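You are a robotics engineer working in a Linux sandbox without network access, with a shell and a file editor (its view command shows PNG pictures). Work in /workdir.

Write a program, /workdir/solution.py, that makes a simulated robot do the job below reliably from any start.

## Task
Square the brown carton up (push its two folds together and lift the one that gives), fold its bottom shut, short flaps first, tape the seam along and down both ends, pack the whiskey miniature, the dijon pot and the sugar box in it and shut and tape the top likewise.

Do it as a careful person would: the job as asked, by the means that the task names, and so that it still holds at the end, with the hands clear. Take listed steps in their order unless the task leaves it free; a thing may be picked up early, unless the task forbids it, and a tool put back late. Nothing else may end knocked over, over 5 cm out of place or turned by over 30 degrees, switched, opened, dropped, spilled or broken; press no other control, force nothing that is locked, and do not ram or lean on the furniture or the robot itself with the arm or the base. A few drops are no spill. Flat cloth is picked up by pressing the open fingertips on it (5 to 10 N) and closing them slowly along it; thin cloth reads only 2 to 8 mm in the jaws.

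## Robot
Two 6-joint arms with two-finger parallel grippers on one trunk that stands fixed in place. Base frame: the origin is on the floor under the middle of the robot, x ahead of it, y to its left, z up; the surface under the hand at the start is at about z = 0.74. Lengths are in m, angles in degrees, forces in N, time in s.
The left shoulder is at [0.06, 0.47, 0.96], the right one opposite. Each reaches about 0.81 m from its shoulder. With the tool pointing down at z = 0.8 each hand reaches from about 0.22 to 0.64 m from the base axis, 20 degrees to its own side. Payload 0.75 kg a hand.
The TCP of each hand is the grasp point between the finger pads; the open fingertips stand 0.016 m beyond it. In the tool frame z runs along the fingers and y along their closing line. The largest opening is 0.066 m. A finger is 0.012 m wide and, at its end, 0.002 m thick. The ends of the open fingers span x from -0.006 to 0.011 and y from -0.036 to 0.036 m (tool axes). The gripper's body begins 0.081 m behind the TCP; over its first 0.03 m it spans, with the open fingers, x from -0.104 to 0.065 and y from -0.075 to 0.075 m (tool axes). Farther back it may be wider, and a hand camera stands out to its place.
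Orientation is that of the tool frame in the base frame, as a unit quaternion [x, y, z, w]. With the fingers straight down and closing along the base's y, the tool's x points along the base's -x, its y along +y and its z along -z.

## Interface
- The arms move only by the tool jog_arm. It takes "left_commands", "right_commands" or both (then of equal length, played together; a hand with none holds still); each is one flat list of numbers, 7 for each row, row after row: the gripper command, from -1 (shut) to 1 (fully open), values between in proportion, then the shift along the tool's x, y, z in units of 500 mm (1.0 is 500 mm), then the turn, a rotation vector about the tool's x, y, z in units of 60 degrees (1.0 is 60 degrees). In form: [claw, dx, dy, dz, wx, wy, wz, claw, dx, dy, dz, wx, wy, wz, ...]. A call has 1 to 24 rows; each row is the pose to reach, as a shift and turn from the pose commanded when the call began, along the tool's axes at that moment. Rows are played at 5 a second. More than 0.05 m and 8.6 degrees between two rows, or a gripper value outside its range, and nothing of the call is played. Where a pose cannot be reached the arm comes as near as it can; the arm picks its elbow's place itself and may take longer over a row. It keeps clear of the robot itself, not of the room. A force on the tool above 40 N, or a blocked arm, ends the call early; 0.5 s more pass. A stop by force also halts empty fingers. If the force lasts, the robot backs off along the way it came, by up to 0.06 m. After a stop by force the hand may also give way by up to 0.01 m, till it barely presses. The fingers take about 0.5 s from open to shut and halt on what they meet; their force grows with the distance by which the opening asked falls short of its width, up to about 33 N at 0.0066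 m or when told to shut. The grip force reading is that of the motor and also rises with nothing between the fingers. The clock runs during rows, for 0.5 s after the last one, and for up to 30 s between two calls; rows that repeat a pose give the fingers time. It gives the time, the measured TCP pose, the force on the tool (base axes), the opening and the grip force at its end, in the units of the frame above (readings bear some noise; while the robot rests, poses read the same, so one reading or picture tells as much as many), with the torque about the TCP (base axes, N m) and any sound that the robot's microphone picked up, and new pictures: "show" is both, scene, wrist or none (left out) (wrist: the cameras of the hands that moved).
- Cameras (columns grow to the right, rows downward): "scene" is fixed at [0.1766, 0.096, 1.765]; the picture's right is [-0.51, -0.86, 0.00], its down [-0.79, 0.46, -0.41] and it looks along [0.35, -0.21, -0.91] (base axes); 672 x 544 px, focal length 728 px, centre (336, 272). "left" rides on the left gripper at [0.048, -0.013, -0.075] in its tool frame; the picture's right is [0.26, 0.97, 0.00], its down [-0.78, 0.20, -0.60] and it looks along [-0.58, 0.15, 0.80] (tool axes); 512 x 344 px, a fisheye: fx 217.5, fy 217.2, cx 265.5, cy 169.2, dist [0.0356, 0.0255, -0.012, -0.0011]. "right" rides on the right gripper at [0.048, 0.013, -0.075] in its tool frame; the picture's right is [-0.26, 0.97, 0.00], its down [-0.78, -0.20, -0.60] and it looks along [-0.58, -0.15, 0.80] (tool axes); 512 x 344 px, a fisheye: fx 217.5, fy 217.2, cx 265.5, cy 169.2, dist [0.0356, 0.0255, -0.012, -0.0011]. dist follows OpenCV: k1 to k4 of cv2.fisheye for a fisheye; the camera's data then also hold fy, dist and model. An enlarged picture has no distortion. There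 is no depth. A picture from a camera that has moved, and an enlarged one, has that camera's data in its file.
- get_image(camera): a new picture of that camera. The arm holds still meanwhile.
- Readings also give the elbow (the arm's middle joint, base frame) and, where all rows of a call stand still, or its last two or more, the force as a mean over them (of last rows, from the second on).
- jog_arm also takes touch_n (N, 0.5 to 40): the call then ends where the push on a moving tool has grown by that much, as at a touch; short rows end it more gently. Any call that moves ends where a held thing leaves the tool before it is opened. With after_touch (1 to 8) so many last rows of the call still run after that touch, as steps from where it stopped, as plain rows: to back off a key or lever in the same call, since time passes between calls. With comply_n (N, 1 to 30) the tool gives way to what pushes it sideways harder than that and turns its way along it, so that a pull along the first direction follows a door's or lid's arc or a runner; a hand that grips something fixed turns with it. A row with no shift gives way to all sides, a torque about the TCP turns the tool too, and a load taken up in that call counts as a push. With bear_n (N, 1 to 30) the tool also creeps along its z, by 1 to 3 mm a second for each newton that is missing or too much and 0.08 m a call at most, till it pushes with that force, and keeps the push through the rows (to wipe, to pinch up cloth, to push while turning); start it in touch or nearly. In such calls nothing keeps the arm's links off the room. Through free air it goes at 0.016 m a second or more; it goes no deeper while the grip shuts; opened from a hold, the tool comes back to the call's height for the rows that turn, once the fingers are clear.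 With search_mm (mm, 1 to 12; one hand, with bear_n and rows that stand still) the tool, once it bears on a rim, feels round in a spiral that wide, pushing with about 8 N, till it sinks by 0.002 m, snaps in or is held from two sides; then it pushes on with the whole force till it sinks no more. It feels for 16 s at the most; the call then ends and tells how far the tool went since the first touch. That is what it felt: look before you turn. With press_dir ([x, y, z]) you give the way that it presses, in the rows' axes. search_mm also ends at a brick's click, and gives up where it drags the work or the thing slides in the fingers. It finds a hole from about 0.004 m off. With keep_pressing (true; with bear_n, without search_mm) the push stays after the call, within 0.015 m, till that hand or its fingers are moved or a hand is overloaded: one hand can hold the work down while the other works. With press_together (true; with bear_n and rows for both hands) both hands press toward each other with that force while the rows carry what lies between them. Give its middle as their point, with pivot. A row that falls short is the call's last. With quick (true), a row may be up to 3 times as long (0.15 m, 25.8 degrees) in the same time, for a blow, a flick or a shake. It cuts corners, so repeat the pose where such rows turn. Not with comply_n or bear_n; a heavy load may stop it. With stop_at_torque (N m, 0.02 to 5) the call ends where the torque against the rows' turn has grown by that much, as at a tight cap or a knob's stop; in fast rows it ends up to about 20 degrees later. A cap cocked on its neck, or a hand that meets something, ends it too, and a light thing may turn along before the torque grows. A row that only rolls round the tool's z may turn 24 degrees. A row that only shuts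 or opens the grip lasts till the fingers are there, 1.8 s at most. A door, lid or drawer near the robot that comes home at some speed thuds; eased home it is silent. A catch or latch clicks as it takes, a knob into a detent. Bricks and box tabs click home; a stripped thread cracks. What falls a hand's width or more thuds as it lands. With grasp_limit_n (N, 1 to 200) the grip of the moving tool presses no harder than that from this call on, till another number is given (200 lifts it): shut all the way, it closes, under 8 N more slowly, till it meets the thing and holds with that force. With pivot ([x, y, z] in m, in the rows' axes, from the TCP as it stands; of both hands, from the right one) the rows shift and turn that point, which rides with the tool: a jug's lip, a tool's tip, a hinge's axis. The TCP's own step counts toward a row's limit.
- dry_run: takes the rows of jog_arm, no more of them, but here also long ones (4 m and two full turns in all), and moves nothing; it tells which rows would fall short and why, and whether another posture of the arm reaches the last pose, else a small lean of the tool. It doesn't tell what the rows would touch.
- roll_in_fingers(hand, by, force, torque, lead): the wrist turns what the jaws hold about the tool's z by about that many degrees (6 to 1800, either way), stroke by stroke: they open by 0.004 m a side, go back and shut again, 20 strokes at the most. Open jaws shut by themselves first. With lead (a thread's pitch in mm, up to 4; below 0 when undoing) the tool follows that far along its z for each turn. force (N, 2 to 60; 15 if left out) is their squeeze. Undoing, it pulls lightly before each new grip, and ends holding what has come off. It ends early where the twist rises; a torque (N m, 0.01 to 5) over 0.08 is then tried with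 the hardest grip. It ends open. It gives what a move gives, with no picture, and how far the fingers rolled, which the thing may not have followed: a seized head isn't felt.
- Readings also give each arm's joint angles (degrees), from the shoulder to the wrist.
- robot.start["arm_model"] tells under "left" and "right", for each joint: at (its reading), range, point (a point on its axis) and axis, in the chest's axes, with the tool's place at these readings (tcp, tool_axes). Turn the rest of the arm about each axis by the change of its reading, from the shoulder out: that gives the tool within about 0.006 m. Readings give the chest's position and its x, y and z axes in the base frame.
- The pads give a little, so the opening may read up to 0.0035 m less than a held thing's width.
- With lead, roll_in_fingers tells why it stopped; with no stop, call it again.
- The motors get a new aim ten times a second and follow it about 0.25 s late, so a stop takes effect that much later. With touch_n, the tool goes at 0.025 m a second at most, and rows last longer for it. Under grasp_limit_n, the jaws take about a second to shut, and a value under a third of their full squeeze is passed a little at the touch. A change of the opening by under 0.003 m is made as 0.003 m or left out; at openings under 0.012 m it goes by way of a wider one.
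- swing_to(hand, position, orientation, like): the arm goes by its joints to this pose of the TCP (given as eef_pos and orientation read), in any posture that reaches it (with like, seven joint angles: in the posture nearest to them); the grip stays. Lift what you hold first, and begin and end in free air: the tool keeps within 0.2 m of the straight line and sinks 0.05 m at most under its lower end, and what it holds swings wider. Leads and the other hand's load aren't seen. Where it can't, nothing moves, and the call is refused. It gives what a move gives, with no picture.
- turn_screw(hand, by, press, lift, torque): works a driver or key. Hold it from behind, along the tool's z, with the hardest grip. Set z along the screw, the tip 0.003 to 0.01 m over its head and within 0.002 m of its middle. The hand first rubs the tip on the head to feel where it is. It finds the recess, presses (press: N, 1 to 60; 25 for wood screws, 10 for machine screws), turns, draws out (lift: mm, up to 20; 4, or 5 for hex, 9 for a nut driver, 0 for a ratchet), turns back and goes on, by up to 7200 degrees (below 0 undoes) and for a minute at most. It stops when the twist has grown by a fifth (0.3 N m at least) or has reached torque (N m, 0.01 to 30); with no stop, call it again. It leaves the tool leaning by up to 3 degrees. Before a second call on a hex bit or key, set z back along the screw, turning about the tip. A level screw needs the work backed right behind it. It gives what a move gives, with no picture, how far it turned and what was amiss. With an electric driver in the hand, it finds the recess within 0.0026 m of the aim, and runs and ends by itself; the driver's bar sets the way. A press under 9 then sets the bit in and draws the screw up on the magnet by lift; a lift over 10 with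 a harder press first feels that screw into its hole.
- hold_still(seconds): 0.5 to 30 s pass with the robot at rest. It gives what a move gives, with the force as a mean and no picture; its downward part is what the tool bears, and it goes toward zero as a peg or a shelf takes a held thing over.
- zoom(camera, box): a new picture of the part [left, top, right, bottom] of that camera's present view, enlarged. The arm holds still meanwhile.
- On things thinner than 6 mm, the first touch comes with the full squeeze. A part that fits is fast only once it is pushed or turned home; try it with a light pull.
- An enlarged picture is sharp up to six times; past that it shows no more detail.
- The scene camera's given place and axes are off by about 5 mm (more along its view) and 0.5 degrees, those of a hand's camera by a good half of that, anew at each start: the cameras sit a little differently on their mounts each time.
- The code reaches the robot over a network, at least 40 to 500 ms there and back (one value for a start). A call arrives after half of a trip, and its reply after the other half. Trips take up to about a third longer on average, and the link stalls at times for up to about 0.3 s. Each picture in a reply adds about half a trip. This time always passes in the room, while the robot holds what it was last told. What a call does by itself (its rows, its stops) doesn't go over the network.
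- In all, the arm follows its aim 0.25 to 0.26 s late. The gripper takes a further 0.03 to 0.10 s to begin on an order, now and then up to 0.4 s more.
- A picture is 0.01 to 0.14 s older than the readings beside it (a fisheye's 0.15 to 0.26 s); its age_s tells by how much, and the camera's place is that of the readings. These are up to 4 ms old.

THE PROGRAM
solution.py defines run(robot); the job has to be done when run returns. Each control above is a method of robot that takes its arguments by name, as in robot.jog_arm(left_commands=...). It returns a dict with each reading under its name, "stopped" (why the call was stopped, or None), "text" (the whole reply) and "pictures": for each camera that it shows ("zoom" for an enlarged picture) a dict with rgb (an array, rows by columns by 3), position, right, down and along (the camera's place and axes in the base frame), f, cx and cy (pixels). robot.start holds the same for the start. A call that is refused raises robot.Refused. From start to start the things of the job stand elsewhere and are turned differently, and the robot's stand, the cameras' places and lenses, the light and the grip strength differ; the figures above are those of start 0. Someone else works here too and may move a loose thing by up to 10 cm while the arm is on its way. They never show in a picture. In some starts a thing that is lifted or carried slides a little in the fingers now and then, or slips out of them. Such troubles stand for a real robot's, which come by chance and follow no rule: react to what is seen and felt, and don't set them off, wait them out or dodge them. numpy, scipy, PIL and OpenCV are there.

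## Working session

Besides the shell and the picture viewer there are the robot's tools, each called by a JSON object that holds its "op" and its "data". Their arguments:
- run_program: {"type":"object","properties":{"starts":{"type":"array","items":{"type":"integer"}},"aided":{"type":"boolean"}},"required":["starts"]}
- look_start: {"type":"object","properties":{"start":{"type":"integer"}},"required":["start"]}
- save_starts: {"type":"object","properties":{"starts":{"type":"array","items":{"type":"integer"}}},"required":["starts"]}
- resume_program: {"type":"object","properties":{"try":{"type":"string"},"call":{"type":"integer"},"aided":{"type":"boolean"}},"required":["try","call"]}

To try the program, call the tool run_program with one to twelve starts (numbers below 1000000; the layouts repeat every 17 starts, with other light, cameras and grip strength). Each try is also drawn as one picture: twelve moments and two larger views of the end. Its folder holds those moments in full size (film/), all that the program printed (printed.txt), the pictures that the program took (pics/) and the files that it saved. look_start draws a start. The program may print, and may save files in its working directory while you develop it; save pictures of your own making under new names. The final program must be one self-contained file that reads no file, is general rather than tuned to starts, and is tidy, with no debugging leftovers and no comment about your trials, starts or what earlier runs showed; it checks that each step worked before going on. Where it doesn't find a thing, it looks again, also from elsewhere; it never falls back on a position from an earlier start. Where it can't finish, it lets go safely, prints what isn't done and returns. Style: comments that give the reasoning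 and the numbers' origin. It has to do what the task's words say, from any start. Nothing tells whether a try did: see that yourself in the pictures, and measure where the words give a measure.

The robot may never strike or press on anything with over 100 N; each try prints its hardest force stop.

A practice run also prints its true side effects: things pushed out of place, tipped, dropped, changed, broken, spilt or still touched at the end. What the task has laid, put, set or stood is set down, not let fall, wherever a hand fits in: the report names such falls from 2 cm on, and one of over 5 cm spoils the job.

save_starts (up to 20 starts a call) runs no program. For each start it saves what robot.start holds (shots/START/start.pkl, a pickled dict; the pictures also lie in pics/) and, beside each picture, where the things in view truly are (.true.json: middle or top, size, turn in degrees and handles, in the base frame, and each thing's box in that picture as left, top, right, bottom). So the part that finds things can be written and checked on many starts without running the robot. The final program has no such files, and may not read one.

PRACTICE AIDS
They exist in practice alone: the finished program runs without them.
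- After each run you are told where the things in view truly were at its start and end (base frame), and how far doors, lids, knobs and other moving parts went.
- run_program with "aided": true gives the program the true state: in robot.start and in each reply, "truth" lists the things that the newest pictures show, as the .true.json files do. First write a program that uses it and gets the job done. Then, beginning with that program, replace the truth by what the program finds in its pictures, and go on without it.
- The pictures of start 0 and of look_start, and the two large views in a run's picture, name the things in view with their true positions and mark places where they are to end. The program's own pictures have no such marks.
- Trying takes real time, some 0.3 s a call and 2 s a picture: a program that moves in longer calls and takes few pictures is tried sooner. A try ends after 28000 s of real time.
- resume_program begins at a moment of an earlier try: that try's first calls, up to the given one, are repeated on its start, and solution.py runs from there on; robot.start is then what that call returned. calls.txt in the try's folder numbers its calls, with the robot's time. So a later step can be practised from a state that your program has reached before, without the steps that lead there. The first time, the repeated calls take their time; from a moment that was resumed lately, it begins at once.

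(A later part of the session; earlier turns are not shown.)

```bash
cd /workdir && cat src/z_job.py src/g_bench.py src/f_sight.py
```

```text
class Job:
    def __init__(self, robot):
        self.bench = Bench(robot)
        self.goods = Goods(self.bench)
        self.gun = Gun(self.bench)

    def steps(self):
        bench = self.bench
        return [('finding the carton', bench.calibrate),
                ('setting the goods aside', self.goods.set_aside),
                ('squaring the carton up', lambda: square_up(bench)),
                ('standing it bottom up', lambda: stand_on_flaps(bench)),
                ("folding the bottom's short flaps", lambda: fold_bottom_ends(bench)),
                ('turning it lengthwise', lambda: turn_lengthwise(bench)),
                ("folding the bottom's long flaps", lambda: fold_sides(bench)),
                ('taping the bottom', lambda: tape_seam(bench, self.gun)),
                ('turning the carton over', lambda: turn_over(bench)),
                ('opening its top', lambda: open_top(bench)),
                ('packing the goods', self.goods.pack),
                ('shutting the top', lambda: fold_top(bench)),
                ('taping the top', lambda: tape_seam(bench, self.gun)),
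                ('taking the hands clear', bench.rest)]

    def let_go(self):
        """Set down what the hands hold and take them clear, as far as that can be done."""
        bench, rig = self.bench, self.bench.rig

        def set_down():
            for arm in bench.arms:
                if arm.holding:
                    rig.feel(arm, shift(arm.goal, -0.25 * Z), 5, 0.0)
                    arm.holding = None

        def back_off():
            rig.grip({arm: min(OPEN, arm.opening + 0.012) for arm in bench.arms})
            rig.by({arm: -0.06 * arm.goal[:3, 2] for arm in bench.arms}, step=0.01)

        for tidy in [self.gun.put_back] * bool(bench.right.holding) + [set_down, back_off, bench.rest]:
            try:
                tidy()
            except (Trouble, rig.robot.Refused) as why:
                print(f'While letting go: {why}')


def run(robot):
    job = Job(robot)
    steps = job.steps()
    for i, (name, step) in enumerate(steps):
        try:
            step()
        except (Trouble, robot.Refused) as why:
            print(f'Stopped: {why}. Not done: ' + '; '.join(name for name, _ in steps[i:]) + '.')
            return job.let_go()
    print('The carton is packed and taped at both ends.')


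# ---------------------------------------------------------------------------
# The bench: what lies where, and looking after it
# ---------------------------------------------------------------------------

class Bench:
    """The robot with its picture of the board and the carton."""

    # Out of the scene camera's way. The left hand stays in front of its shoulder: a wall is beyond.
    REST = {'left': pose([0.28, 0.45, 1.1], DOWN), 'right': pose([0.25, -0.72, 1.1], rot(Z, -30) @ DOWN)}

    def __init__(self, robot):
        self.rig = Rig(robot)
        self.left, self.right = self.arms = self.rig.arms
        self.sight = Sight(self.rig)
        self.board = None
        self.flat = True
        self.skew = 0.0
        self.upper, self.lower = dict.fromkeys(SIDE_OF, 0.0), 0.0  # the flaps' angles

    @property
    def carton(self):
        """The carton's pose; the small tilt that it has, or seems to have, is left out."""
        T = self.sight.carton
        return pose(T[:3, 3], rot(Z, heading(T[:3, 0])) @ (np.eye(3) if T[2, 2] > 0.7 else rot(X, 90)))

    @property
    def top(self):
        """The pose of the middle of the upper seam."""
        return shift(self.carton, (HINGE_LONG + CARD / 2) * Z)

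    def plates(self, shape=None):
        if self.flat:
            return flat_panels()
        skew, *upper = [self.skew, *self.upper.values()] if shape is None else shape
        return panels(skew, upper, [self.lower] * 4)

    def place(self, y, z):
        """The place to work at: in easy reach, on the board, and with room for the gun before the leaflet."""
        bx, by = self.board[:2, 3]
        return np.array([np.clip(0.41, bx - 0.075, bx + 0.02), min(y, by + BOARD_HALF[1] - 0.095), z])

    def station(self, height):
        """The carton's pose for taping, worked out from the arms' geometry.

        Far out it is turned right, so that the right arm is not stretched at the far end;
        close in it is turned left, so that its forearm does not run out of roll at the near end.
        """
        x = self.place(0, 0)[0]
        y, turn = (np.interp(x, [0.367, 0.427], ends) for ends in ([-0.045, -0.07], [5, -4]))
        return pose(self.place(y, BOARD + height), rot(Z, turn))

    def is_at(self, T):
        distance, angle = apart(self.carton, T)
        return distance < 0.018 and angle < 5

    def rest(self, *arms):
        self.rig.travel({arm: self.REST[arm.name] for arm in arms or self.arms})

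    def overviews(self):
        """Pictures of the whole bench: the scene camera's, then the hands' from on high."""
        self.rest()
        yield self.sight.picture('scene')
        for arm, y in ((self.right, -0.25), (self.left, -0.1), (self.right, -0.1)):
            self.rig.travel({arm: arm.viewing(np.array([0.42, y, BOARD]), 0.42 * Z + 0.08 * arm.out)})
            yield self.sight.picture(arm.name)
            self.rest(arm)

    def find_flat(self):
        """Find the board and the flat carton on it afresh."""
        for pic in self.overviews():
            board, on_rim = find_rectangle(pic, BOARD, BOARD_HALF, 'grey', 'brown', range(-6, 7, 2))
            flat, on_edge = find_rectangle(pic, BOARD + 0.008, (HINGE_LONG + FLAP, FOLD), 'brown', 'grey',
                                           range(-45, 46, 3))
            self.sight.expect(shift(flat, -0.008 * Z), [0.015, 0.015, 0.0007], [0.2, 0.2, 2.5])
            if on_rim > 0.25 and on_edge > 0.35 and self.sight.learn(pic, self.plates):
                self.board = board
                return
        raise Trouble('the flat carton is not to be seen on the board')

    def calibrate(self):
        """Each hand looks at the flat carton in four postures; that tells the errors of its readings."""
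        for _ in range(3):
            self.find_flat()
            before, pics = self.sight.carton, []
            for arm in self.arms:
                for side, back, up, spin in ((0.1, 0.05, 0.3, 0), (0.16, -0.03, 0.28, 60),
                                             (0.06, 0.12, 0.27, -45), (0.22, 0.1, 0.3, 20)):
                    view = arm.viewing(before[:3, 3], side * arm.out - back * X + up * Z, -spin * arm.out[1])
                    self.rig.travel({arm: view}, {arm: OPEN}, height=0.9)
                    pics.append(self.sight.picture(arm.name))
                self.rest(arm)
            # A carton that was moved meanwhile would be taken for an error of the arm.
            self.find_flat()
            if apart(before, self.sight.carton)[0] > 0.012:
                continue
            for pic in pics[::2]:
                self.sight.learn_mount(pic)
            taken = [pic['camera'] for pic in pics if self.sight.learn(pic, self.plates)]
            if min(taken.count(arm.name) for arm in self.arms) >= 2:
                return self.find_flat()
        raise Trouble("the hands' cameras do not agree on where the carton is")

    @staticmethod
    def lying(skew):
        """The pose of the carton that lies on a long wall, in the frame that it had when flat."""
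        return pose([0, 0.07 - SHORT * sin(skew), CARD / 2 + SHORT * cos(skew)], rot(Z, -90) @ rot(X, 90))

    def find_lying(self, F):
        """See how far the carton has come open from lying flat at F: square, part of the way, or not at all."""
        self.rest()
        pic = self.sight.picture('scene')
        self.flat, self.skew = False, 3.0
        self.expect(F @ self.lying(self.skew), 0.012)
        if self.sight.learn(pic, self.plates, [self.skew, 0, 0, 0, 0], [3, 0, 0, 0, 0], least=0.6):
            return
        found = {skew: self.sight.search(pic, self.plates([skew, 0, 0, 0, 0]), F @ self.lying(skew))
                 for skew in range(3, 90, 12)}
        self.skew = max(found, key=lambda skew: found[skew][0])
        self.flat = self.skew > 80
        self.expect(found[self.skew][1])

    def expect(self, T, by=0.008, turn=3.0):
        """The carton has been put at about T."""
        self.sight.expect(T, [by, by, 0.0007 if self.flat else 0.002], [0.2, 0.2, turn] if self.flat else [1, 1, turn])

    def glance(self, cameras, swing=8):
        """Take in pictures from where the cameras are; returns those that show the carton as expected."""
        shape, spread = ([], []) if self.flat else ([self.skew, *self.upper.values()], [3] + [swing] * 4)
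        pics = [self.sight.picture(camera) for camera in cameras]
        return [pic for pic in pics if self.sight.learn(pic, self.plates, shape, spread)]

    def inspect(self, *arms):
        """Look at the carton from both sides, and measure its place, its skew and its flaps."""
        arms = arms or self.arms
        for attempt in range(3):
            middle = self.carton[:3, 3] + 0.03 * Z
            self.rig.travel({arm: arm.viewing(middle, 0.16 * arm.out + (0.06 * attempt - 0.05) * X + 0.25 * Z)
                             for arm in arms}, dict.fromkeys(arms, OPEN))
            self.expect(self.sight.carton, 0.008 * (1 + attempt))
            pics = self.glance([arm.name for arm in arms] + ['scene'], swing=12)
            if sum(pic['camera'] != 'scene' for pic in pics) >= (len(arms) if attempt == 0 else 1):
                return self.measure(pics)
            pic = self.sight.picture(arms[0].name)
            if attempt == 0:
                self.rest(*arms)
                pic = self.sight.picture('scene')
            self.expect(self.sight.search(pic, self.plates(), self.carton)[1])
        raise Trouble('the carton is not to be seen as it should be')

    def measure(self, pics):
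        """Try each flap through its whole swing, and the skew, against the pictures."""
        views = [(pic, Edges(pic, colours(pic)['brown'])) for pic in map(self.sight.corrected, pics)]
        if not self.flat:
            shape = [self.skew, *self.upper.values()]
            for i, values in enumerate([self.skew + np.arange(-12, 13)] + [np.arange(-120, 131, 3)] * 4):
                if i in (1, 2) and min(shape[3:]) > 35:
                    continue  # the short flaps are under the long ones
                # Where the pictures tell little, what was expected decides.
                shape[i] = max(values, key=lambda v: self.sight.agreement(
                    views, self.sight.carton, self.plates(shape[:i] + [v] + shape[i + 1:])) - 0.05 * abs(v - shape[i]))
            self.skew, self.upper = shape[0], dict(zip(SIDE_OF, shape[1:]))
        return [pic for pic, _ in views]


class Sight:
    """Where the carton is, and how far off the cameras and the arms' readings are.

    The readings of the joints are off by constant angles and each camera sits a
    little askew. Every picture of the carton tells something about all of
    these, so they are estimated together in one Kalman filter.
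    """

    SLOTS = {'scene': 6, 'left': 12, 'right': 24}  # after the carton's six; a hand has mount, then joints
    # The outline of the open fingertips, as the left camera sees it on the plane of their ends (tool x, y).
    FINGERS = [[(0.001, -0.0545), (0.007, -0.0383), (0.007, -0.0336), (-0.0025, -0.0335), (-0.02, -0.0397)],
               [(0.003, 0.0545), (0.0073, 0.0368), (0.007, 0.033), (-0.0025, 0.0333), (-0.02, 0.045)]]

    def __init__(self, rig):
        self.rig = rig
        self.arms = {arm.name: arm for arm in rig.arms}
        self.mount = {camera: np.eye(4) for camera in self.SLOTS}
        self.eye = np.array(rig.robot.start['pictures']['scene']['position'])
        self.carton = np.eye(4)
        # The spreads follow the robot's description, with room for its worse cases.
        hand = [0.003] * 3 + [0.35] * 3 + [1.2, 0.7, 0.8, 3.5, 2.5, 2.5]
        self.cov = np.diag(np.square([0] * 6 + [0.007] * 3 + [0.6] * 3 + hand + hand))

    def expect(self, T, shift_by, turn_by):
        """The carton has been moved to about T, give or take these along and about the base's axes."""
        self.carton = T
        self.cov[:6], self.cov[:, :6] = 0, 0
        self.cov[:6, :6] = np.diag(np.square([*shift_by, *turn_by]))

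    def picture(self, camera, box=None):
        """A new picture, with the camera put where it truly is."""
        if box is None:
            pic = self.rig.call('get_image', camera=camera)['pictures'][camera]
        else:
            pic = self.rig.call('zoom', camera=camera, box=[float(v) for v in box])['pictures']['zoom']
        pic = {**pic, **{key: np.array(pic[key]) for key in ('position', 'right', 'down', 'along')}}
        arm = self.arms.get(camera)
        return self.corrected({'camera': camera, 'raw': pic, **({'q': arm.q, 'reading': arm.reading} if arm else {})})

    def corrected(self, pic):
        T, arm = self.mount[pic['camera']], self.arms.get(pic['camera'])
        if arm:
            pic = {**pic, 'chain': arm.chain(pic['q'] + arm.offset)}
            T = pic['chain'][0] @ T @ inv(pic['reading'])
        return {**pic, **moved(pic['raw'], T)}

    def effects(self, pic):
        """How each unknown shifts and turns the carton as this picture shows it."""
        tool, *joints = pic.get('chain', (np.eye(4), [], []))
        axes = tool[:3, :3].T
        hinges = [(axis, pic['position']) for axis in axes] + list(zip(*joints))
        columns = [[*axis, 0, 0, 0] for axis in axes]
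        columns += [[*np.radians(np.cross(axis, self.carton[:3, 3] - point)), *axis] for axis, point in hinges]
        H = np.eye(6, len(self.cov))
        first = self.SLOTS[pic['camera']]
        H[:, first:first + len(columns)] = -np.transpose(columns)
        return H

    def learn_mount(self, pic):
        """The open fingertips are in every picture of a hand's camera and show how it sits."""
        arm, first = self.arms[pic['camera']], self.SLOTS[pic['camera']]
        lines = [(np.array([*a, FINGERTIP]), np.array([*b, FINGERTIP]))
                 for outline in np.multiply(self.FINGERS, [1, arm.out[1]]) for a, b in zip(outline, outline[1:])]
        along = [(a + t * (b - a), unit(b - a)) for a, b in lines for t in np.linspace(0.15, 0.85, 8)]
        points, tangents = np.transpose(along, (1, 0, 2))
        pic = self.corrected(pic)
        in_tool = moved(pic, inv(pic['chain'][0]))

        def model(x, _):
            return moved(in_tool, twist(x, CAMERA)), points, tangents, np.ones(len(points), bool)

        edges, spread = Edges(pic), np.array([0.003] * 3 + [0.05] * 3)
        x, quality = fit(edges, model, np.zeros(6), spread, 10)
        if quality > 0.7:
            # A turn of the camera looks like a shift at the fingertips; the filter sorts them out.
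            H = np.zeros((3, len(self.cov)))
            H[:, first:first + 6] = np.hstack([np.eye(3), np.radians(np.cross(np.eye(3), FINGERTIP * Z - CAMERA)).T])
            noise = doubt(edges, model, x, spread)[:3, :3] + 0.0005**2 * np.eye(3)
            self.absorb(lambda: (x[:3], H), noise, rounds=1)

    def learn(self, pic, plates, shape=(), spread=(), least=0.45):
        """Fit the carton in a picture and take in the result.

        plates(shape) gives its panels; the shape is fitted along, within its
        spread. False if the picture does not show the carton as expected.
        """
        pic = self.corrected(pic)
        if pic['camera'] in self.arms:
            # The offsets change a little with the posture, so older pictures count for less.
            joints = self.SLOTS[pic['camera']] + 6 + np.arange(6)
            self.cov[joints, joints] += 0.06**2
        H = self.effects(pic)
        floor = np.diag(np.square([0.001] * 3 + [0.3] * 3))  # what is left after a full calibration
        expected = H @ self.cov @ H.T + floor
        root = np.linalg.cholesky(expected)

        def shown(x):
            return twist(root @ x[:6], self.carton[:3, 3]) @ self.carton

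        def model(x, hide):
            return (pic, *carton_wire(shown(x), plates(x[6:]), pic['position'] if hide else None))

        edges = Edges(pic, colours(pic)['brown'])
        spread = np.array([1.2] * 6 + list(spread))
        scale = pic['f'] / norm(self.carton[:3, 3] - pic['position'])
        blur = np.clip(1.2 * scale * np.sqrt(np.trace(expected[:3, :3])), 6, 30)
        x, self.quality = fit(edges, model, [0] * 6 + list(shape), spread, blur, tries=4 if blur > 20 else 2)
        cov = doubt(edges, model, x, spread)
        seen, noise = root @ x[:6], root @ cov[:6, :6] @ root.T + floor
        # 35 is far out for the chi-square of six numbers.
        if self.quality < least or seen @ np.linalg.solve(expected + noise, seen) > 35:
            return False
        from_camera = inv(camera_pose(pic)) @ shown(x)

        def measure():
            now = self.corrected(pic)
            T = camera_pose(now) @ from_camera
            misfit = [*(T[:3, 3] - self.carton[:3, 3]), *rotvec(T[:3, :3] @ self.carton[:3, :3].T)]
            return np.array(misfit), self.effects(now)

        self.absorb(measure, noise)
        return True

    def agreement(self, views, T, plates):
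        """How much of such a carton's outline lies on edges, less how much does not; views are (picture, edges)."""
        total = 0.0
        for pic, edges in views:
            pixels, tangents, _ = wire(edges, lambda *_: (pic, *carton_wire(T, plates, pic['position'])), None)
            total += (edges.support(pixels, tangents, 2.5) - 0.45).sum()
        return total

    def search(self, pic, plates, near):
        """Look for the carton within 0.12 m of the pose near, at any slant; gives the match and the pose."""
        edges, best = Edges(pic, colours(pic)['brown']), (-1.0, near)
        steps = np.mgrid[-0.12:0.121:0.004, -0.12:0.121:0.004, :1].reshape(3, -1).T
        for turn in range(-44, 45, 4):
            T = about(near, near[:3, 3], Z, turn)
            points, tangents, seen = carton_wire(T, plates, pic['position'])
            points, tangents = points[seen][::2], tangents[seen][::2]
            score = edges.support(project(pic, points + steps[:, None]),
                                  project(pic, points + 0.001 * tangents) - project(pic, points), 2.5).mean(1)
            best = max(best, (score.max(), shift(T, steps[score.argmax()])), key=lambda b: b[0])
        return best

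    def absorb(self, measure, noise, rounds=3):
        """A Kalman update; it is repeated since a wrist can be off by more than a linear step."""
        total = np.zeros(len(self.cov))
        for _ in range(rounds):
            misfit, H = measure()
            gain = self.cov @ H.T @ np.linalg.inv(H @ self.cov @ H.T + noise)
            step = gain @ (misfit + H @ total) - total
            self.amend(step)
            total += step
        self.cov -= gain @ H @ self.cov
        self.cov = (self.cov + self.cov.T) / 2

    def amend(self, d):
        self.carton = twist(d[:6], self.carton[:3, 3]) @ self.carton
        for camera, i in self.SLOTS.items():
            arm = self.arms.get(camera)
            middle = CAMERA if arm else self.eye
            self.mount[camera] = twist(d[i:i + 6], middle) @ self.mount[camera]
            if arm:
                # The arm stays where it is; only its goal is now known better.
                arm.offset = arm.offset + d[i + 6:i + 12]
                arm.goal_q = arm.goal_q + d[i + 6:i + 12]
                arm.goal = arm.chain(arm.goal_q)[0]
```

```bash
cd /workdir && cat dev/bk.py dev/shim.py dev/exp.py dev/go.py dev/ed.py; cat last.sh lastpics.sh
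```

```text
def truthF():
    T={}
    for c in ('left','right'): SPY.get_image(camera=c); T.update(SPY.fresh)
    g=lambda k:np.array(T[k]['centre'])
    return T
def angle():
    SPY.get_image(camera='left'); T=SPY.fresh
    return T['left wall']['now'] if 'left wall' in T else None
def locate(b):
    b.inspect(); F=b.carton; F[2,3]=BOARD; return F
def trial(b,F,h,lt,rt,zero,jaw=SHUT,top=33):
    rig,left,right=b.rig,b.left,b.right; tl={left:lt,right:rt}
    at=lambda a,i,z:F@tip_at((FOLD-i)*a.out+(z+zero.get(a,0))*Z,slanted(a,tl[a]))
    tip=lambda a:put(inv(F)@a.pose,FINGERTIP*Z)-zero.get(a,0)*Z
    fy=lambda a:round(-(F[:3,1]@a.force)*-a.out[1])
    rig.travel({left:at(left,-0.016,0.03),right:at(right,-0.012,0.03)},dict.fromkeys(b.arms,jaw),Goods.LOW)
    if not zero:
        rig.go({a:at(a,-0.016,-0.008) for a in b.arms},step=0.004,rest=1)
        z={a:tip(a)[2]-0.002*sin(tl[a]) for a in b.arms}; log('zero',[round(v*1e3,1) for v in z.values()],[a.force.round() for a in b.arms]); zero.update(z)
        rig.go({a:at(a,-0.016,0.02) for a in b.arms},step=0.008)
    aim=h
    rig.go({left:at(left,-0.016,-0.002),right:at(right,-0.006,h+0.004)},step=0.004)
    aim=h+0.004
    for n in range(8):
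        d=h-tip(right)[2]
        if abs(d)<0.0004: break
        aim+=0.7*d; rig.go({right:at(right,-0.006,aim)},step=0.002)
    out=[f'h{h*1e3:.1f} lt{lt} rt{rt} n{n} z{tip(right)[2]*1e3:.1f}']
    rig.go({left:at(left,0.016,-0.002)},step=0.004)
    out.append(f'touch l{tip(left)[2]*1e3:.1f} r{tip(right)[2]*1e3:.1f} F{fy(left)},{fy(right)}')
    for push in np.arange(0.002,0.04,0.002):
        rig.go({left:at(left,0.016+push,0.0),right:at(right,push,aim+0.02)},step=0.004)
        a=angle()
        if push==0.002:
            T=SPY.fresh
        if (a or 0)>3.5 or max(norm(left.force),norm(right.force))>top: break
        last=(fy(left),fy(right))
    SPY.get_image(camera='right'); T=SPY.fresh
    e=None
    if 'back wall' in T and 'right wall' in T:
        bw,rw=(put(inv(F),T[k]['centre']) for k in ('back wall','right wall'))
    out.append(f'push{push*1e3:.0f} before{last if push>0.002 else 0} F{fy(left)},{fy(right)} ang {a} l{tip(left)[2]*1e3:.1f} r{tip(right)[2]*1e3:.1f}')
    y={a:tip(a)[1] for a in b.arms}
    rig.go({left:at(left,0.012,0.0),right:at(right,-0.004,h)},step=0.004)
    rig.go({left:at(left,-0.012,0.001),right:at(right,-0.026,h+0.002)},step=0.004)
    out.append(f'pull {fy(left)},{fy(right)}')
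    if min(fy(left),fy(right))<-9:
        rig.grip(dict.fromkeys(b.arms,0.012)); out.append(f'opened {fy(left)},{fy(right)}')
        for k in range(12):
            if min(fy(left),fy(right))>-9: break
            rig.by({a:0.003*a.out for a in b.arms}); out.append(f'{fy(right)}')
    log(*out,'#',SPY.n)
    rig.by({a:0.012*a.out+0.03*Z for a in b.arms},step=0.008)
def series(robot,cases):
    global QUIET
    QUIET=True
    drive(robot,2); b=JOB.bench; zero={}
    for c in cases:
        try:
            draw_in(b); F=locate(b); trial(b,F,c[0]/1000,*c[1:3],zero,*c[3:])
        except Trouble as e:
            log('TROUBLE',c,str(e)[:80]); b.rig.by({a:0.012*a.out+0.05*Z for a in b.arms},step=0.008)


# ===================== development shim (not part of the final file) =====================
import pickle, os, sys, time, traceback
np.set_printoptions(precision=3, suppress=True, linewidth=170)
class Spy:
    def __init__(s, robot):
        s.r = robot; s.start = robot.start; s.Refused = robot.Refused; s.truth = {}; s.fresh = {}; s.n = 0; s.note(robot.start)
    def note(s, r):
        if 'time_s' in r: s.time = r['time_s']
        if r.get('truth'):
            s.fresh = {t['name'].replace('brown carton ', ''): t for t in r['truth']}; s.truth.update(s.fresh)
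        s.last = r
    def __getattr__(s, name):
        f = getattr(s.r, name)
        def g(**kw):
            r = f(**kw); s.n += 1; s.note(r)
            if r.get('stopped') and 'as was asked' not in r['stopped'] and not ('left the tool' in r['stopped'] and not JOB.bench.left.holding and not JOB.bench.right.holding): print('[stop]', s.n, end=' '); log('  [stop]', s.n, r['stopped'][:120])
            return r
        return g
    def angles(s):
        return ' '.join(sorted(k.replace(' flap', '').replace(' bottom', 'B').replace(' top', 'T').replace(' wall', 'W') + f'={t["now"]:.0f}' for k, t in s.fresh.items() if 'now' in t))

def box_true(T):
    g=lambda k:np.array(T[k]['centre'])
    walls={'left':'left wall','right':'right wall','back':'back wall','front':'brown carton'}
    have={k:g(v) for k,v in walls.items() if v in T}
    if 'left' in have and 'right' in have: return (have['left']+have['right'])/2, unit(have['left']-have['right'])
    if 'back' in have and 'front' in have and 'back wall' in T:
        ez=-np.array(T['back wall']['axis']); return (have['back']+have['front'])/2, np.cross(unit(have['back']-have['front']),ez)
    return None,None
SPY=None; QUIET=False
LOGF=None
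def log(*a,end='\n'):
    global LOGF
    LOGF=LOGF or open('log.txt','w',buffering=1)
    print(*a,file=LOGF,end=end)
def dbg(*a): log(' ',*a,'#',SPY.n)
def note(tag=''):
    if not SPY.fresh: return log(' ',tag,'#',SPY.n)
    c,ex=box_true(SPY.fresh); B=JOB.bench.sight.carton
    e='' if c is None else f"true {c.round(3)} yaw {wrap(heading(ex),180):.1f} err {((B[:3,3]-c)*1e3).round(0)} {wrap(heading(B[:3,0])-heading(ex),180):.1f}"
    log(' ',tag,'#',SPY.n,e,SPY.angles())
def peek(tag='',cam='scene'):
    SPY.get_image(camera=cam); note(tag)
def hand(arm,tag=''):
    log(' ',tag,arm.name[0],'p',arm.pose[:3,3].round(3),'lag',((arm.pose-arm.goal)[:3,3]*1e3).round(0),'F',arm.force.round(0),'o',arm.opening)
_learn=Sight.learn
def learn(self,pic,*a,**k):
    r=_learn(self,pic,*a,**k); QS.append(f"{pic['camera'][0]}{self.quality:.2f}{'' if r else '!'}"); return r
Sight.learn=learn; QS=[]
_inspect=Bench.inspect
def inspect_(self,*a,**k):
    QS.clear()
    try: return _inspect(self,*a,**k)
    finally: QUIET or note(f"inspect {' '.join(QS)} skew {self.skew:.0f} {[int(v) for v in self.upper.values()]}")
Bench.inspect=inspect_
class Pick(pickle.Pickler):
    def persistent_id(s,o):
        if isinstance(o,Spy): return ('spy','')
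        if isinstance(o,type) and globals().get(o.__name__) is o and o.__module__ not in ('builtins','numpy'): return ('cls',o.__name__)
class Unpick(pickle.Unpickler):
    def persistent_load(s,p): return SPY if p[0]=='spy' else globals()[p[1]]
def drive(robot,until=99):
    global SPY,JOB
    SPY=Spy(robot); first=0; key=lambda r:f"/workdir/state/job/{r['time_s']:.1f}_{r['left_eef_pos'][0]:.4f}_{r['right_eef_pos'][1]:.4f}.pkl"
    os.makedirs('/workdir/state/job',exist_ok=True)
    if robot.start['time_s']>0:
        nums=lambda f:np.array([float(v) for v in os.path.basename(f)[:-4].split('_')])
        f=min(os.listdir('/workdir/state/job'),key=lambda f:(np.abs(nums(f)-nums(key(robot.start)))*[1,300,300]).sum())
        JOB,first,SPY.n=Unpick(open('/workdir/state/job/'+f,'rb')).load()
        if not hasattr(JOB,'gun'): JOB.gun=Gun(JOB.bench)
        JOB.bench.rig.heard=Counter()
    else: JOB=Job(SPY)
    for i,(name,step) in list(enumerate(JOB.steps()))[first:until]:
        t0=time.time()
        try: step()
        except Trouble as e:
            print('TROUBLE in',name,'#',SPY.n,':',e); log('TROUBLE',e,traceback.format_exc()[-900:]); peek(); return False
        r=JOB.bench.rig.call('hold_still',seconds=0.5); Pick(open(key(r),'wb')).dump((JOB,i+1,SPY.n))
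        pickle.dump(FR,open('friction.pkl','wb'))
        print(f"D{i}#{SPY.n}",end=' '); log(f"D{i}#{SPY.n} t={r['time_s']:.0f}",dict(JOB.bench.rig.heard))
    return True
_call=Rig.call; FR=[]
def call_(self,control,**kw):
    for a in self.arms:
        if not hasattr(a,'sent'): a.sent=a.reading
    r=_call(self,control,**kw)
    if control=='jog_arm':
        for a in self.arms:
            c=kw.get(a.name+'_commands')
            if c is None: continue
            if r['stopped']: a.sent=a.reading
            else: a.sent=a.sent@pose(np.array(c[-6:-3])*.5,from_rotvec(np.array(c[-3:])*60)); a.log=True
    return r
Rig.call=call_
_go=Rig.go
def go_(self,*a,**k):
    r=_go(self,*a,**k)
    for a in self.arms:
        if getattr(a,'log',False) and not r and not k.get('touch'): FR.append((a.name,a.solve(a.sent),a.q.copy(),a.drag.copy(),0,a.force.copy(),k.get('step',0.028),SPY.n,a.goal_q-a.offset))
        a.log=False
    return r
Rig.go=go_
def gun_true():
    t=SPY.fresh.get('red tape gun')
    if t is None: return None
    c=np.array(t['centre']); d=c-np.array(t['handles'][0]); y=JOB.bench.right.pose[:3,1]
    if np.cross(d,y)@JOB.bench.right.pose[:3,2]>0: y=-y
    n=unit(np.cross(d,y)); ex=rot(n,-np.degrees(np.arctan2(0.017,0.094)))@unit(d); R=np.column_stack([ex,np.cross(n,ex),n])
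    return pose(c+R@[0.1425,-0.0515,0],R)
def spy_gun(top,tag=''):
    SPY.get_image(camera='right'); G=gun_true(); a=JOB.bench.right
    if G is None: return print(tag)
    tag=re.sub(r'np.\w+64|[()]','',str(tag))
    if isinstance(tag,str): tag=re.sub(r'(\.\d{3})\d+',r'\1',tag)
    c,_=box_true(SPY.fresh); g=inv(top)@G; r=inv(top)@a.pose@inv(JOB.gun.hand); psi=lambda g:round(np.degrees(np.arctan2(g[0,0],-g[2,0])))
    log('  ',tag,'true',(g[:3,3]*1e3).round().astype(int),psi(g),'read',(r[:3,3]*1e3).round().astype(int),psi(r),'F',a.force.round().astype(int),'' if c is None else ((c-top[:3,3]+0.052*Z)*1e3).round().astype(int))

def st(tag,F):
    b=JOB.bench; SPY.get_image(camera='left'); T=dict(SPY.fresh); SPY.get_image(camera='right'); T.update(SPY.fresh)
    tp=lambda a:(put(inv(F)@a.pose,FINGERTIP*Z)*1e3).round().astype(int); w=lambda k:(put(inv(F),T[k]['centre'])*1e3).round().astype(int) if k in T else None
    print(' ',str(tag).replace('np.float64',''),'F',round(b.left.force[1]),round(b.right.force[1]),[T[k]['now'] for k in ('left wall',) if k in T],end=';')
def run(robot):
    global SPY,JOB
    import types; SPY=Spy(robot); rig=Rig(SPY); b=types.SimpleNamespace(left=rig.left,right=rig.right,arms=rig.arms); JOB=types.SimpleNamespace(bench=b)
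    def s(tag):
        T={}
        for c in ('left','right','scene'): SPY.get_image(camera=c); T.update(SPY.fresh)
        log(tag,[(put(a.pose,FINGERTIP*Z).round(3),a.force.round()) for a in b.arms],{k:T[k]['centre'] for k in ('left wall','right wall') if k in T},T['left wall']['now'] if 'left wall' in T else '')
    s('start'); SPY.zoom(camera='right',box=[190,110,340,210])
    rig.by({b.right:-0.02*Y},step=0.008); s('out')
    rig.grip({b.right:0.012}); s('open12'); SPY.zoom(camera='right',box=[190,110,340,210])
    rig.by({b.right:-0.02*Y},step=0.008); s('out')
    rig.grip({b.right:0.04}); s('open40')
    rig.by({b.right:-0.02*Y},step=0.008); s('out')
def run(robot):
    drive(robot)
def sub(f,a,b):
    f='/workdir/src/'+f if '/' not in f else f
    s=open(f).read(); assert s.count(a)==1,(f,a[:60],s.count(a)); open(f,'w').write(s.replace(a,b))
def between(f,a,b,new):
    f='/workdir/src/'+f if '/' not in f else f
    s=open(f).read(); i=s.index(a); j=s.index(b,i+1) if b else len(s); open(f,'w').write(s[:i]+new+s[j:])
#!/bin/bash
ls -d /workdir/runs/* | sort -V | tail -${1:-1}
#!/bin/bash
# lastpics.sh n cols width [pattern]
D=${RUN:-$(/workdir/last.sh)}
python3 /workdir/mont.py /workdir/v/a.png ${2:-3} ${3:-520} $(ls $D/pics/*.png | grep -E "${4:-.}" | tail -${1:-3})
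tail -1 $D/calls.txt
```

```bash
cd /workdir && cat src/d_things.py src/e_find.py
```

```text
# ---------------------------------------------------------------------------
# The carton. Its frame lies in the middle of the four walls, x along the long
# walls, z toward the end that is being worked on.
# ---------------------------------------------------------------------------

CARD = 0.0035                 # thickness
LONG, SHORT = 0.1018, 0.0718  # from the middle to the middle of the end and side walls
HINGE_LONG, HINGE_SHORT = 0.0505, 0.0465  # from the middle to the flaps' creases
FLAP = 0.071
FOLD = 0.17                   # from the middle of the flat carton to either fold
SIDE_OF = {'far': X, 'near': -X, 'left': Y, 'right': -Y}


def panels(skew, upper, lower):
    """Walls and flaps as (middle, hinge direction, direction away from it, half sizes, skipped edges).

    upper and lower hold the flaps' angles in the order of SIDE_OF: 0 is in line
    with the wall, 90 is shut.
    """
    across = np.array([sin(skew), cos(skew), 0])
    out = []
    for i, side in enumerate(SIDE_OF.values()):
        if i < 2:
            middle, u, half, hinge = side * LONG, across, 0.07, HINGE_SHORT
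        else:
            middle, u, half, hinge = side[1] * SHORT * across, X, 0.1, HINGE_LONG
        normal = np.cross(u, Z)
        normal *= np.sign(normal @ side)
        # A crease shows as an edge only once it is well bent.
        out.append((middle, u, Z, half, hinge, (abs(lower[i]) < 25, abs(upper[i]) < 25)))
        for end, angle in ((Z, upper[i]), (-Z, lower[i])):
            v = cos(angle) * end - sin(angle) * normal
            out.append((middle + hinge * end + v * FLAP / 2, u, v, half - 0.003, FLAP / 2, (True, False)))
    return out


def flat_panels():
    """The same for the flat carton: x along its creases, y toward the left fold, z up from the board."""
    out = []
    for y, z, half, hinge in ((0.10, 0.008, 0.07, HINGE_SHORT), (-0.07, 0.011, 0.1, HINGE_LONG),
                              (0.07, 0.002, 0.1, HINGE_LONG), (-0.10, 0.004, 0.07, HINGE_SHORT)):
        # The short walls slope from the lower layer to the upper one.
        middle, u = np.array([0, y, z]), rot(X, -2 * (half < 0.1)) @ Y
        out.append((middle, u, X, half, hinge, (True, True)))
        out += [(middle + end * (hinge + FLAP / 2), u, end, half - 0.003, FLAP / 2, (True, False)) for end in (X, -X)]
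    return out


def _panel_samples():
    """Points on the rim of a unit panel: (u, v, face), the edge's direction and its outward normal."""
    rows = []
    for face in (-1, 1):
        for s in (-1, 1):
            rows += [(t, s, face, 1, 0, 0, s) for t in np.linspace(-0.92, 0.92, 14)]
            rows += [(s, t, face, 0, 1, s, 0) for t in np.linspace(-0.85, 0.85, 7)]
    return np.array(rows, float)


RIM = _panel_samples()


def carton_wire(T, plates, eye=None):
    """Points on the carton's edges, their directions and, given an eye, which it can see."""
    middle, u, v, hu, hv, skip = (np.array(column) for column in zip(*plates))
    n = np.cross(u, v)
    axes = np.stack([u, v, n], 1)
    size = np.stack([hu, hv, np.full(len(hu), CARD / 2)], 1)
    points = middle[:, None] + (RIM[None, :, :3] * size[:, None]) @ axes
    tangents = RIM[:, 3:5] @ axes[:, :2]
    seen = None
    if eye is not None:
        eye = put(inv(T), eye)
        sight = eye - points
        face = (sight * n[:, None]).sum(2) * RIM[:, 2] > 0
        rim = (sight * (RIM[:, 5:7] @ axes[:, :2])).sum(2) > 0
        seen = (face | rim) & ~(skip[:, :1] & (RIM[:, 6] < 0)) & ~(skip[:, 1:] & (RIM[:, 6] > 0))
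        for k in range(len(plates)):
            p, e = (points - middle[k]) @ axes[k].T, axes[k] @ (eye - middle[k])
            t = p[..., 2] / np.where(np.abs(p[..., 2] - e[2]) < 1e-9, 1e-9, p[..., 2] - e[2])
            hit = p + t[..., None] * (e - p)
            hidden = (t > 0) & (t < 1) & (np.abs(hit[..., 0]) < hu[k] + 0.002) & (np.abs(hit[..., 1]) < hv[k] + 0.002)
            hidden[k] = False
            seen &= ~hidden
        seen = seen.ravel()
    return put(T, points.reshape(-1, 3)), tangents.reshape(-1, 3) @ T[:3, :3].T, seen


# ---------------------------------------------------------------------------
# The other things, as upright cylinders (middle, radius, half height) and
# blocks (middle, half sizes), with sizes taken from their pictures
# ---------------------------------------------------------------------------

TABLE, BOARD = 0.74, 0.752  # heights of their tops
BOARD_HALF = (0.185, 0.42)

# mark and grip: how far over its middle the coloured part is, and where the fingers take it
Good = namedtuple('Good', 'colour mark grip size parts')
GOODS = {
    'whiskey miniature': Good('amber', 0.005, 0.005, (0.04, 0.04, 0.08),
                              [((0, 0, -0.013), 0.0195, 0.026), ((0, 0, 0.034), 0.0095, 0.006)]),
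    'dijon pot': Good('green', 0.028, 0.018, (0.052, 0.052, 0.066),
                      [((0, 0, -0.006), 0.025, 0.026), ((0, 0, 0.027), 0.0258, 0.006)]),
    'sugar box': Good('red', 0.0, 0.02, (0.056, 0.04, 0.078), [((0, 0, 0), (0.028, 0.02, 0.039))]),
}

# The tape gun as it lies: origin in the roller's middle, x from the handle toward it, z up.
HUB = np.array([-0.1045, 0.06, 0.0])
HANDLE = np.array([-0.23, 0.033, 0.0])
GUN = [(HUB, 0.054, 0.024), (HUB, 0.0375, 0.025), ((0, 0, 0), 0.011, 0.026), (HANDLE, (0.061, 0.0105, 0.015))]
GUN_HALF_WIDTH = 0.029


def solid_wire(T, parts, eye, hide):
    """Like carton_wire, for a thing made of cylinders and blocks."""
    eye = put(inv(T), eye)
    points, tangents = [], []
    for middle, *size in parts:
        if len(size) == 2:
            radius, half = size
            a = np.arange(0, 360, 360 / int(12 + 900 * radius))
            ring = np.column_stack([cos(a), sin(a), 0 * a])
            for end in (-half, half):
                points.append(middle + radius * ring + end * Z)
                tangents.append(np.cross(Z, ring))
            # Its flanks are outlined where the line of sight grazes them.
            toward = (eye - middle) * [1, 1, 0]
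            if norm(toward) > 0:
                graze = np.degrees(np.arccos(min(1.0, radius / norm(toward))))
                heights = np.outer(np.linspace(-0.9, 0.9, int(2 + 300 * half)) * half, Z)
                for turn in (graze, -graze):
                    points.append(middle + rot(Z, turn) @ unit(toward) * radius + heights)
                    tangents.append(np.tile(Z, (len(heights), 1)))
        else:
            half = np.array(size[0])
            for k in range(3):
                run = np.outer(np.linspace(-0.9, 0.9, int(2 + 300 * half[k])), np.eye(3)[k])
                for corner in ((0, 1, 1), (0, 1, -1), (0, -1, 1), (0, -1, -1)):
                    points.append(middle + (run + np.roll(corner, k)) * half)
                    tangents.append(np.tile(np.eye(3)[k], (len(run), 1)))
    points, tangents, seen = np.vstack(points), np.vstack(tangents), None
    if hide:
        sight = (eye - points) / np.linalg.norm(eye - points, axis=1)[:, None]
        probes = points + np.geomspace(0.002, 0.09, 12)[:, None, None] * sight
        # Edges that point at the eye are too short in the picture to count.
        seen = np.abs((sight * tangents).sum(1)) < 0.93
        for middle, *size in parts:
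            d = np.abs(probes - middle) + 0.0003
            if len(size) == 2:
                seen &= ~((np.hypot(d[..., 0], d[..., 1]) < size[0]) & (d[..., 2] < size[1])).any(0)
            else:
                seen &= ~(d < size[0]).all(2).any(0)
    return put(T, points), tangents @ T[:3, :3].T, seen


# ---------------------------------------------------------------------------
# Finding things in a picture
# ---------------------------------------------------------------------------

def colours(pic):
    """Masks by colour. The measures are log(red/green) and log(green/blue), which shade leaves alone."""
    log = np.log(cv2.blur(pic['rgb'], (3, 3)).astype(np.float32) + 8)
    u, v, bright = log[..., 0] - log[..., 1], log[..., 1] - log[..., 2], log[..., 1]
    grey = (np.abs(u) < 0.22) & (np.abs(v) < 0.22) & (bright > 4.3)
    # Each camera has its own cast; what is nearly grey shows it.
    if grey.mean() > 0.02:
        u, v = u - np.median(u[grey]), v - np.median(v[grey])
    lit = log.max(2) > 3.7
    return {'grey': (np.abs(u) < 0.09) & (np.abs(v) < 0.12) & (bright > 4.3),
            'brown': (u > 0.03) & (u < 0.6) & (v > 0.12) & lit,  # card, tape and, alas, wood
            'red': (u > 0.5) & (u - v > 0.25) & lit,
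            'green': (u < -0.04) & (v > 0.17) & lit,
            'amber': (v > 0.85) & (u > 0.25) & lit}


def find_rectangle(pic, height, half, inside, outside, turns):
    """The level rectangle whose rim best parts two colours, and the share of the rim that does."""
    cell, band = 0.005, 0.025
    x, y = np.mgrid[0:1:cell, -1:0.8:cell]
    pixels = project(pic, np.dstack([x, y, np.full_like(x, height)])).astype(np.float32)
    masks = colours(pic)
    top_view = cv2.remap(masks[inside].astype(np.float32) - masks[outside], pixels, None, cv2.INTER_LINEAR)
    n = int((np.hypot(*half) + band) / cell) + 1
    dx, dy = np.mgrid[-n:n + 1, -n:n + 1] * cell
    best = (-1.0, None)
    for turn in turns:
        beyond = np.maximum(np.abs(dx * cos(turn) + dy * sin(turn)) - half[0],
                            np.abs(dy * cos(turn) - dx * sin(turn)) - half[1])
        rim = (-np.sign(beyond) * (np.abs(beyond) < band)).astype(np.float32)
        score = cv2.filter2D(top_view, -1, rim / np.abs(rim).sum(), borderType=cv2.BORDER_CONSTANT)
        k = score.argmax()
        best = max(best, (score.flat[k], pose([x.flat[k], y.flat[k], height], rot(Z, turn))), key=lambda b: b[0])
    return best[1], best[0]


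def blobs(pic, colour, height, least):
    """Patches of a colour, largest first, as (pixel, area in m2 if it lay at that height)."""
    mask = cv2.morphologyEx(colours(pic)[colour].astype(np.uint8), cv2.MORPH_CLOSE, np.ones((5, 5), np.uint8))
    _, _, stats, middles = cv2.connectedComponentsWithStats(mask)
    found = []
    for pixel, count in zip(middles[1:], stats[1:, cv2.CC_STAT_AREA]):
        area = count * (norm(on_plane(pic, pixel, height) - pic['position']) / pic['f'])**2
        if count > 12 and area > least:
            found.append((pixel, area))
    return sorted(found, key=lambda f: -f[1])


def fit_solid(pic, edges, parts, T, spread, tries=1):
    """Refine a thing's pose; spread is for shifts along and turns about the base's axes."""
    def placed(x):
        return twist(x, T[:3, 3]) @ T

    def model(x, hide):
        return (pic, *solid_wire(placed(x), parts, pic['position'], hide))

    blur = max(3.0, 0.7 * spread[0] * pic['f'] / norm(T[:3, 3] - pic['position']))
    x, quality = fit(edges, model, np.zeros(6), spread, blur, tries)
    return placed(x), quality


def past_rim(board, p):
    """How far a place lies outside the board; below zero on it."""
    return (np.abs(put(inv(board), p))[:2] - BOARD_HALF).max()


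def fit_good(pic, edges, good, pixel, board):
    """The pose, standing or lying, that best explains a patch of a good's colour, and how well."""
    sizes = np.array(good.size)
    square = sizes[0] != sizes[1]
    rests = [rot(Z, a) for a in (range(0, 180, 30) if square else [0])]
    rests += [rot(Z, a) @ rot(X, 90) for a in range(0, 180 if square else 360, 30)]
    rests += [rot(Z, a) @ rot(Y, 90) for a in (range(0, 180, 30) if square else [])]
    mask = colours(pic)[good.colour]
    best = (-1.0, None, 0.0)
    for R in rests:
        standing, half = R[2, 2] > 0.9, np.abs(R[2]) @ sizes / 2
        mark = good.mark * R[:, 2] + (0.6 * half * Z if square else 0)
        past = past_rim(board, on_plane(pic, pixel, BOARD + half + mark[2]) - mark)
        floor = np.interp(past, [-0.008, 0.012], [BOARD, TABLE])
        start = pose(on_plane(pic, pixel, floor + half + mark[2]) - mark, R)
        lean = 8 if -0.005 < past < 0.035 else 0.5  # it may lean on the board's rim
        T, quality = fit_solid(pic, edges, good.parts, start,
                               [0.009, 0.009, 0.003, lean, lean, 0 if standing and not square else 15])
        # The outline has to enclose the colour; and things mostly stand.
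        outline = project(pic, solid_wire(T, good.parts, pic['position'], False)[0])
        inner = cv2.fillConvexPoly(np.zeros(mask.shape, np.uint8), cv2.convexHull(outline.astype(np.int32)), 1)
        around = cv2.dilate(inner, np.ones((21, 21), np.uint8))
        quality *= (mask & (inner > 0)).sum() / max(1, (mask & (around > 0)).sum())
        best = max(best, (quality + 0.05 * standing, T, quality), key=lambda b: b[0])
    return best[1], best[2]


def find_gun(pic):
    """The lying tape gun by its red hub and red handle: its pose and the match, or None."""
    height = BOARD + GUN_HALF_WIDTH
    reds = blobs(pic, 'red', height + 0.02, 0.0008)[:4]
    edges, best = Edges(pic), None
    for hub, area in reds:
        for handle, _ in reds:
            a, b = on_plane(pic, hub, height + 0.025), on_plane(pic, handle, height + 0.008)
            if 0.003 < area < 0.007 and 0.08 < norm(a - b) < 0.16:
                R = rot(Z, heading(a - b) - heading(HUB - HANDLE))
                start = pose([*(a - R @ HUB)[:2], height], R)
                found = fit_solid(pic, edges, GUN, start, [0.007, 0.007, 0.002, 0.5, 0.5, 4], tries=2)
                best = found if best is None or found[1] > best[1] else best
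    return best
```

```bash
cd /workdir && for f in runs/101_*/log.txt runs/102_*/log.txt; do echo $f; cut -c1-200 $f; done | head -70
```

```text
runs/101_start2/log.txt
zero [np.float64(-2.4), np.float64(0.1)] [array([-8.,  7., 10.]), array([-12., -10.,  26.])]
h7.3 lt35 rt35 n2 z7.3 touch l1.2 r5.8 F19,10 push8 before(24, 25) F29,30 ang 2.0 l1.3 r18.7 pull -5,-4 # 218
h8.5 lt35 rt35 n4 z8.6 touch l1.3 r6.3 F19,11 push10 before(26, 28) F29,32 ang 2.0 l1.2 r17.4 pull -5,-5 # 260
h6.2 lt35 rt35 n7 z6.3 touch l1.3 r4.9 F19,9 push10 before(26, 26) F29,31 ang 2.0 l1.4 r15.5 pull -6,-4 # 321
h9.7 lt35 rt35 n2 z9.7 touch l1.5 r9.2 F19,10 push2 before0 F14,14 ang 8.9 l1.8 r24.8 pull -5,-5 # 351
h7.3 lt43 rt35 n3 z7.7 touch l1.4 r6.3 F16,9 push10 before(25, 28) F28,31 ang 2.0 l1.4 r17.3 pull -5,-5 # 388
h8.5 lt43 rt35 n3 z8.7 touch l1.3 r7.9 F17,10 push2 before0 F14,16 ang 8.3 l1.6 r22.9 pull -4,-5 # 419
h7.6 lt43 rt28 n2 z7.6 touch l1.1 r5.8 F18,11 push10 before(24, 31) F31,33 ang 2.0 l1.0 r17.5 pull -4,-6 # 455
h8.8 lt43 rt28 n1 z9.2 touch l1.0 r8.3 F16,8 push2 before0 F12,13 ang 8.8 l1.1 r24.7 pull -4,-5 # 502
h7.3 lt43 rt43 n2 z7.4 touch l1.0 r5.5 F16,8 push10 before(25, 26) F28,31 ang 2.0 l1.2 r18.2 pull -5,-3 # 539
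h8.5 lt43 rt43 n3 z8.3 touch l1.0 r7.4 F17,10 push2 before0 F16,17 ang 8.3 l1.5 r22.6 pull -5,-4 # 568
runs/102_start1/log.txt
zero [np.float64(-2.9), np.float64(0.6)] [array([-7.,  7., 11.]), array([-17.,  -7.,  21.])]
h9.5 lt43 rt35 n3 z9.7 touch l1.8 r8.7 F23,10 push2 before0 F14,13 ang 9.8 l1.6 r27.4 pull -9,-1 # 227
h10.5 lt43 rt35 n2 z10.3 touch l1.6 r9.6 F18,7 push4 before(13, 12) F23,14 ang 10.1 l1.5 r29.4 pull -8,-1 # 259
h11.5 lt43 rt35 n7 z13.0 touch l1.5 r11.7 F24,8 push4 before(13, 11) F28,15 ang 2.0 l1.6 r28.9 pull -8,-1 # 298
h12.5 lt43 rt35 n2 z12.7 touch l1.6 r12.5 F8,1 push38 before(8, 3) F8,3 ang 2.0 l4.2 r31.8 pull -8,-1 # 383
h8.5 lt43 rt35 n3 z8.8 touch l1.5 r7.5 F22,9 push4 before(14, 12) F19,14 ang 10.1 l1.6 r27.4 pull -8,-1 # 438
h9.5 lt35 rt35 n7 z9.5 touch l1.3 r8.0 F20,7 push4 before(15, 11) F21,14 ang 9.0 l1.4 r25.5 pull -7,-1 # 477
h10.5 lt35 rt35 n1 z10.4 touch l1.5 r9.7 F20,8 push4 before(14, 11) F22,14 ang 4.4 l1.3 r31.4 pull -9,0 # 507
h8.5 lt35 rt35 n4 z8.3 touch l1.5 r8.5 F22,10 push2 before0 F11,14 ang 10.5 l1.6 r29.1 pull -9,-1 # 538
h9.5 lt43 rt25 n3 z9.8 touch l1.3 r8.0 F21,10 push2 before0 F11,12 ang 10.3 l1.7 r28.4 pull -8,-1 # 588
h10.5 lt43 rt25 n1 z10.9 touch l0.9 r9.7 F21,10 push4 before(13, 13) F22,14 ang 2.1 l1.4 r32.5 pull -9,-2 # 618
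  [stop] 642 stopped in row 5 (left hand): the force on the tool passed its limit at 40 N (the readings are from after the stop); the
TROUBLE (11.5, 43, 25, 0.0, 24) stopped in row 5 (left hand): the force on the tool passed its limit at 40 N (th
h8.5 lt43 rt25 n5 z8.6 touch l1.2 r9.4 F21,8 push4 before(14, 14) F23,13 ang 10.2 l1.3 r29.5 pull -8,-1 # 679
h9.5 lt43 rt43 n7 z9.7 touch l1.2 r8.1 F23,10 push2 before0 F12,16 ang 9.8 l1.5 r27.0 pull -8,-3 # 714
h10.5 lt43 rt43 n2 z10.4 touch l1.5 r9.4 F20,10 push4 before(16, 12) F22,14 ang 10.6 l1.4 r30.0 pull -6,0 # 767
```

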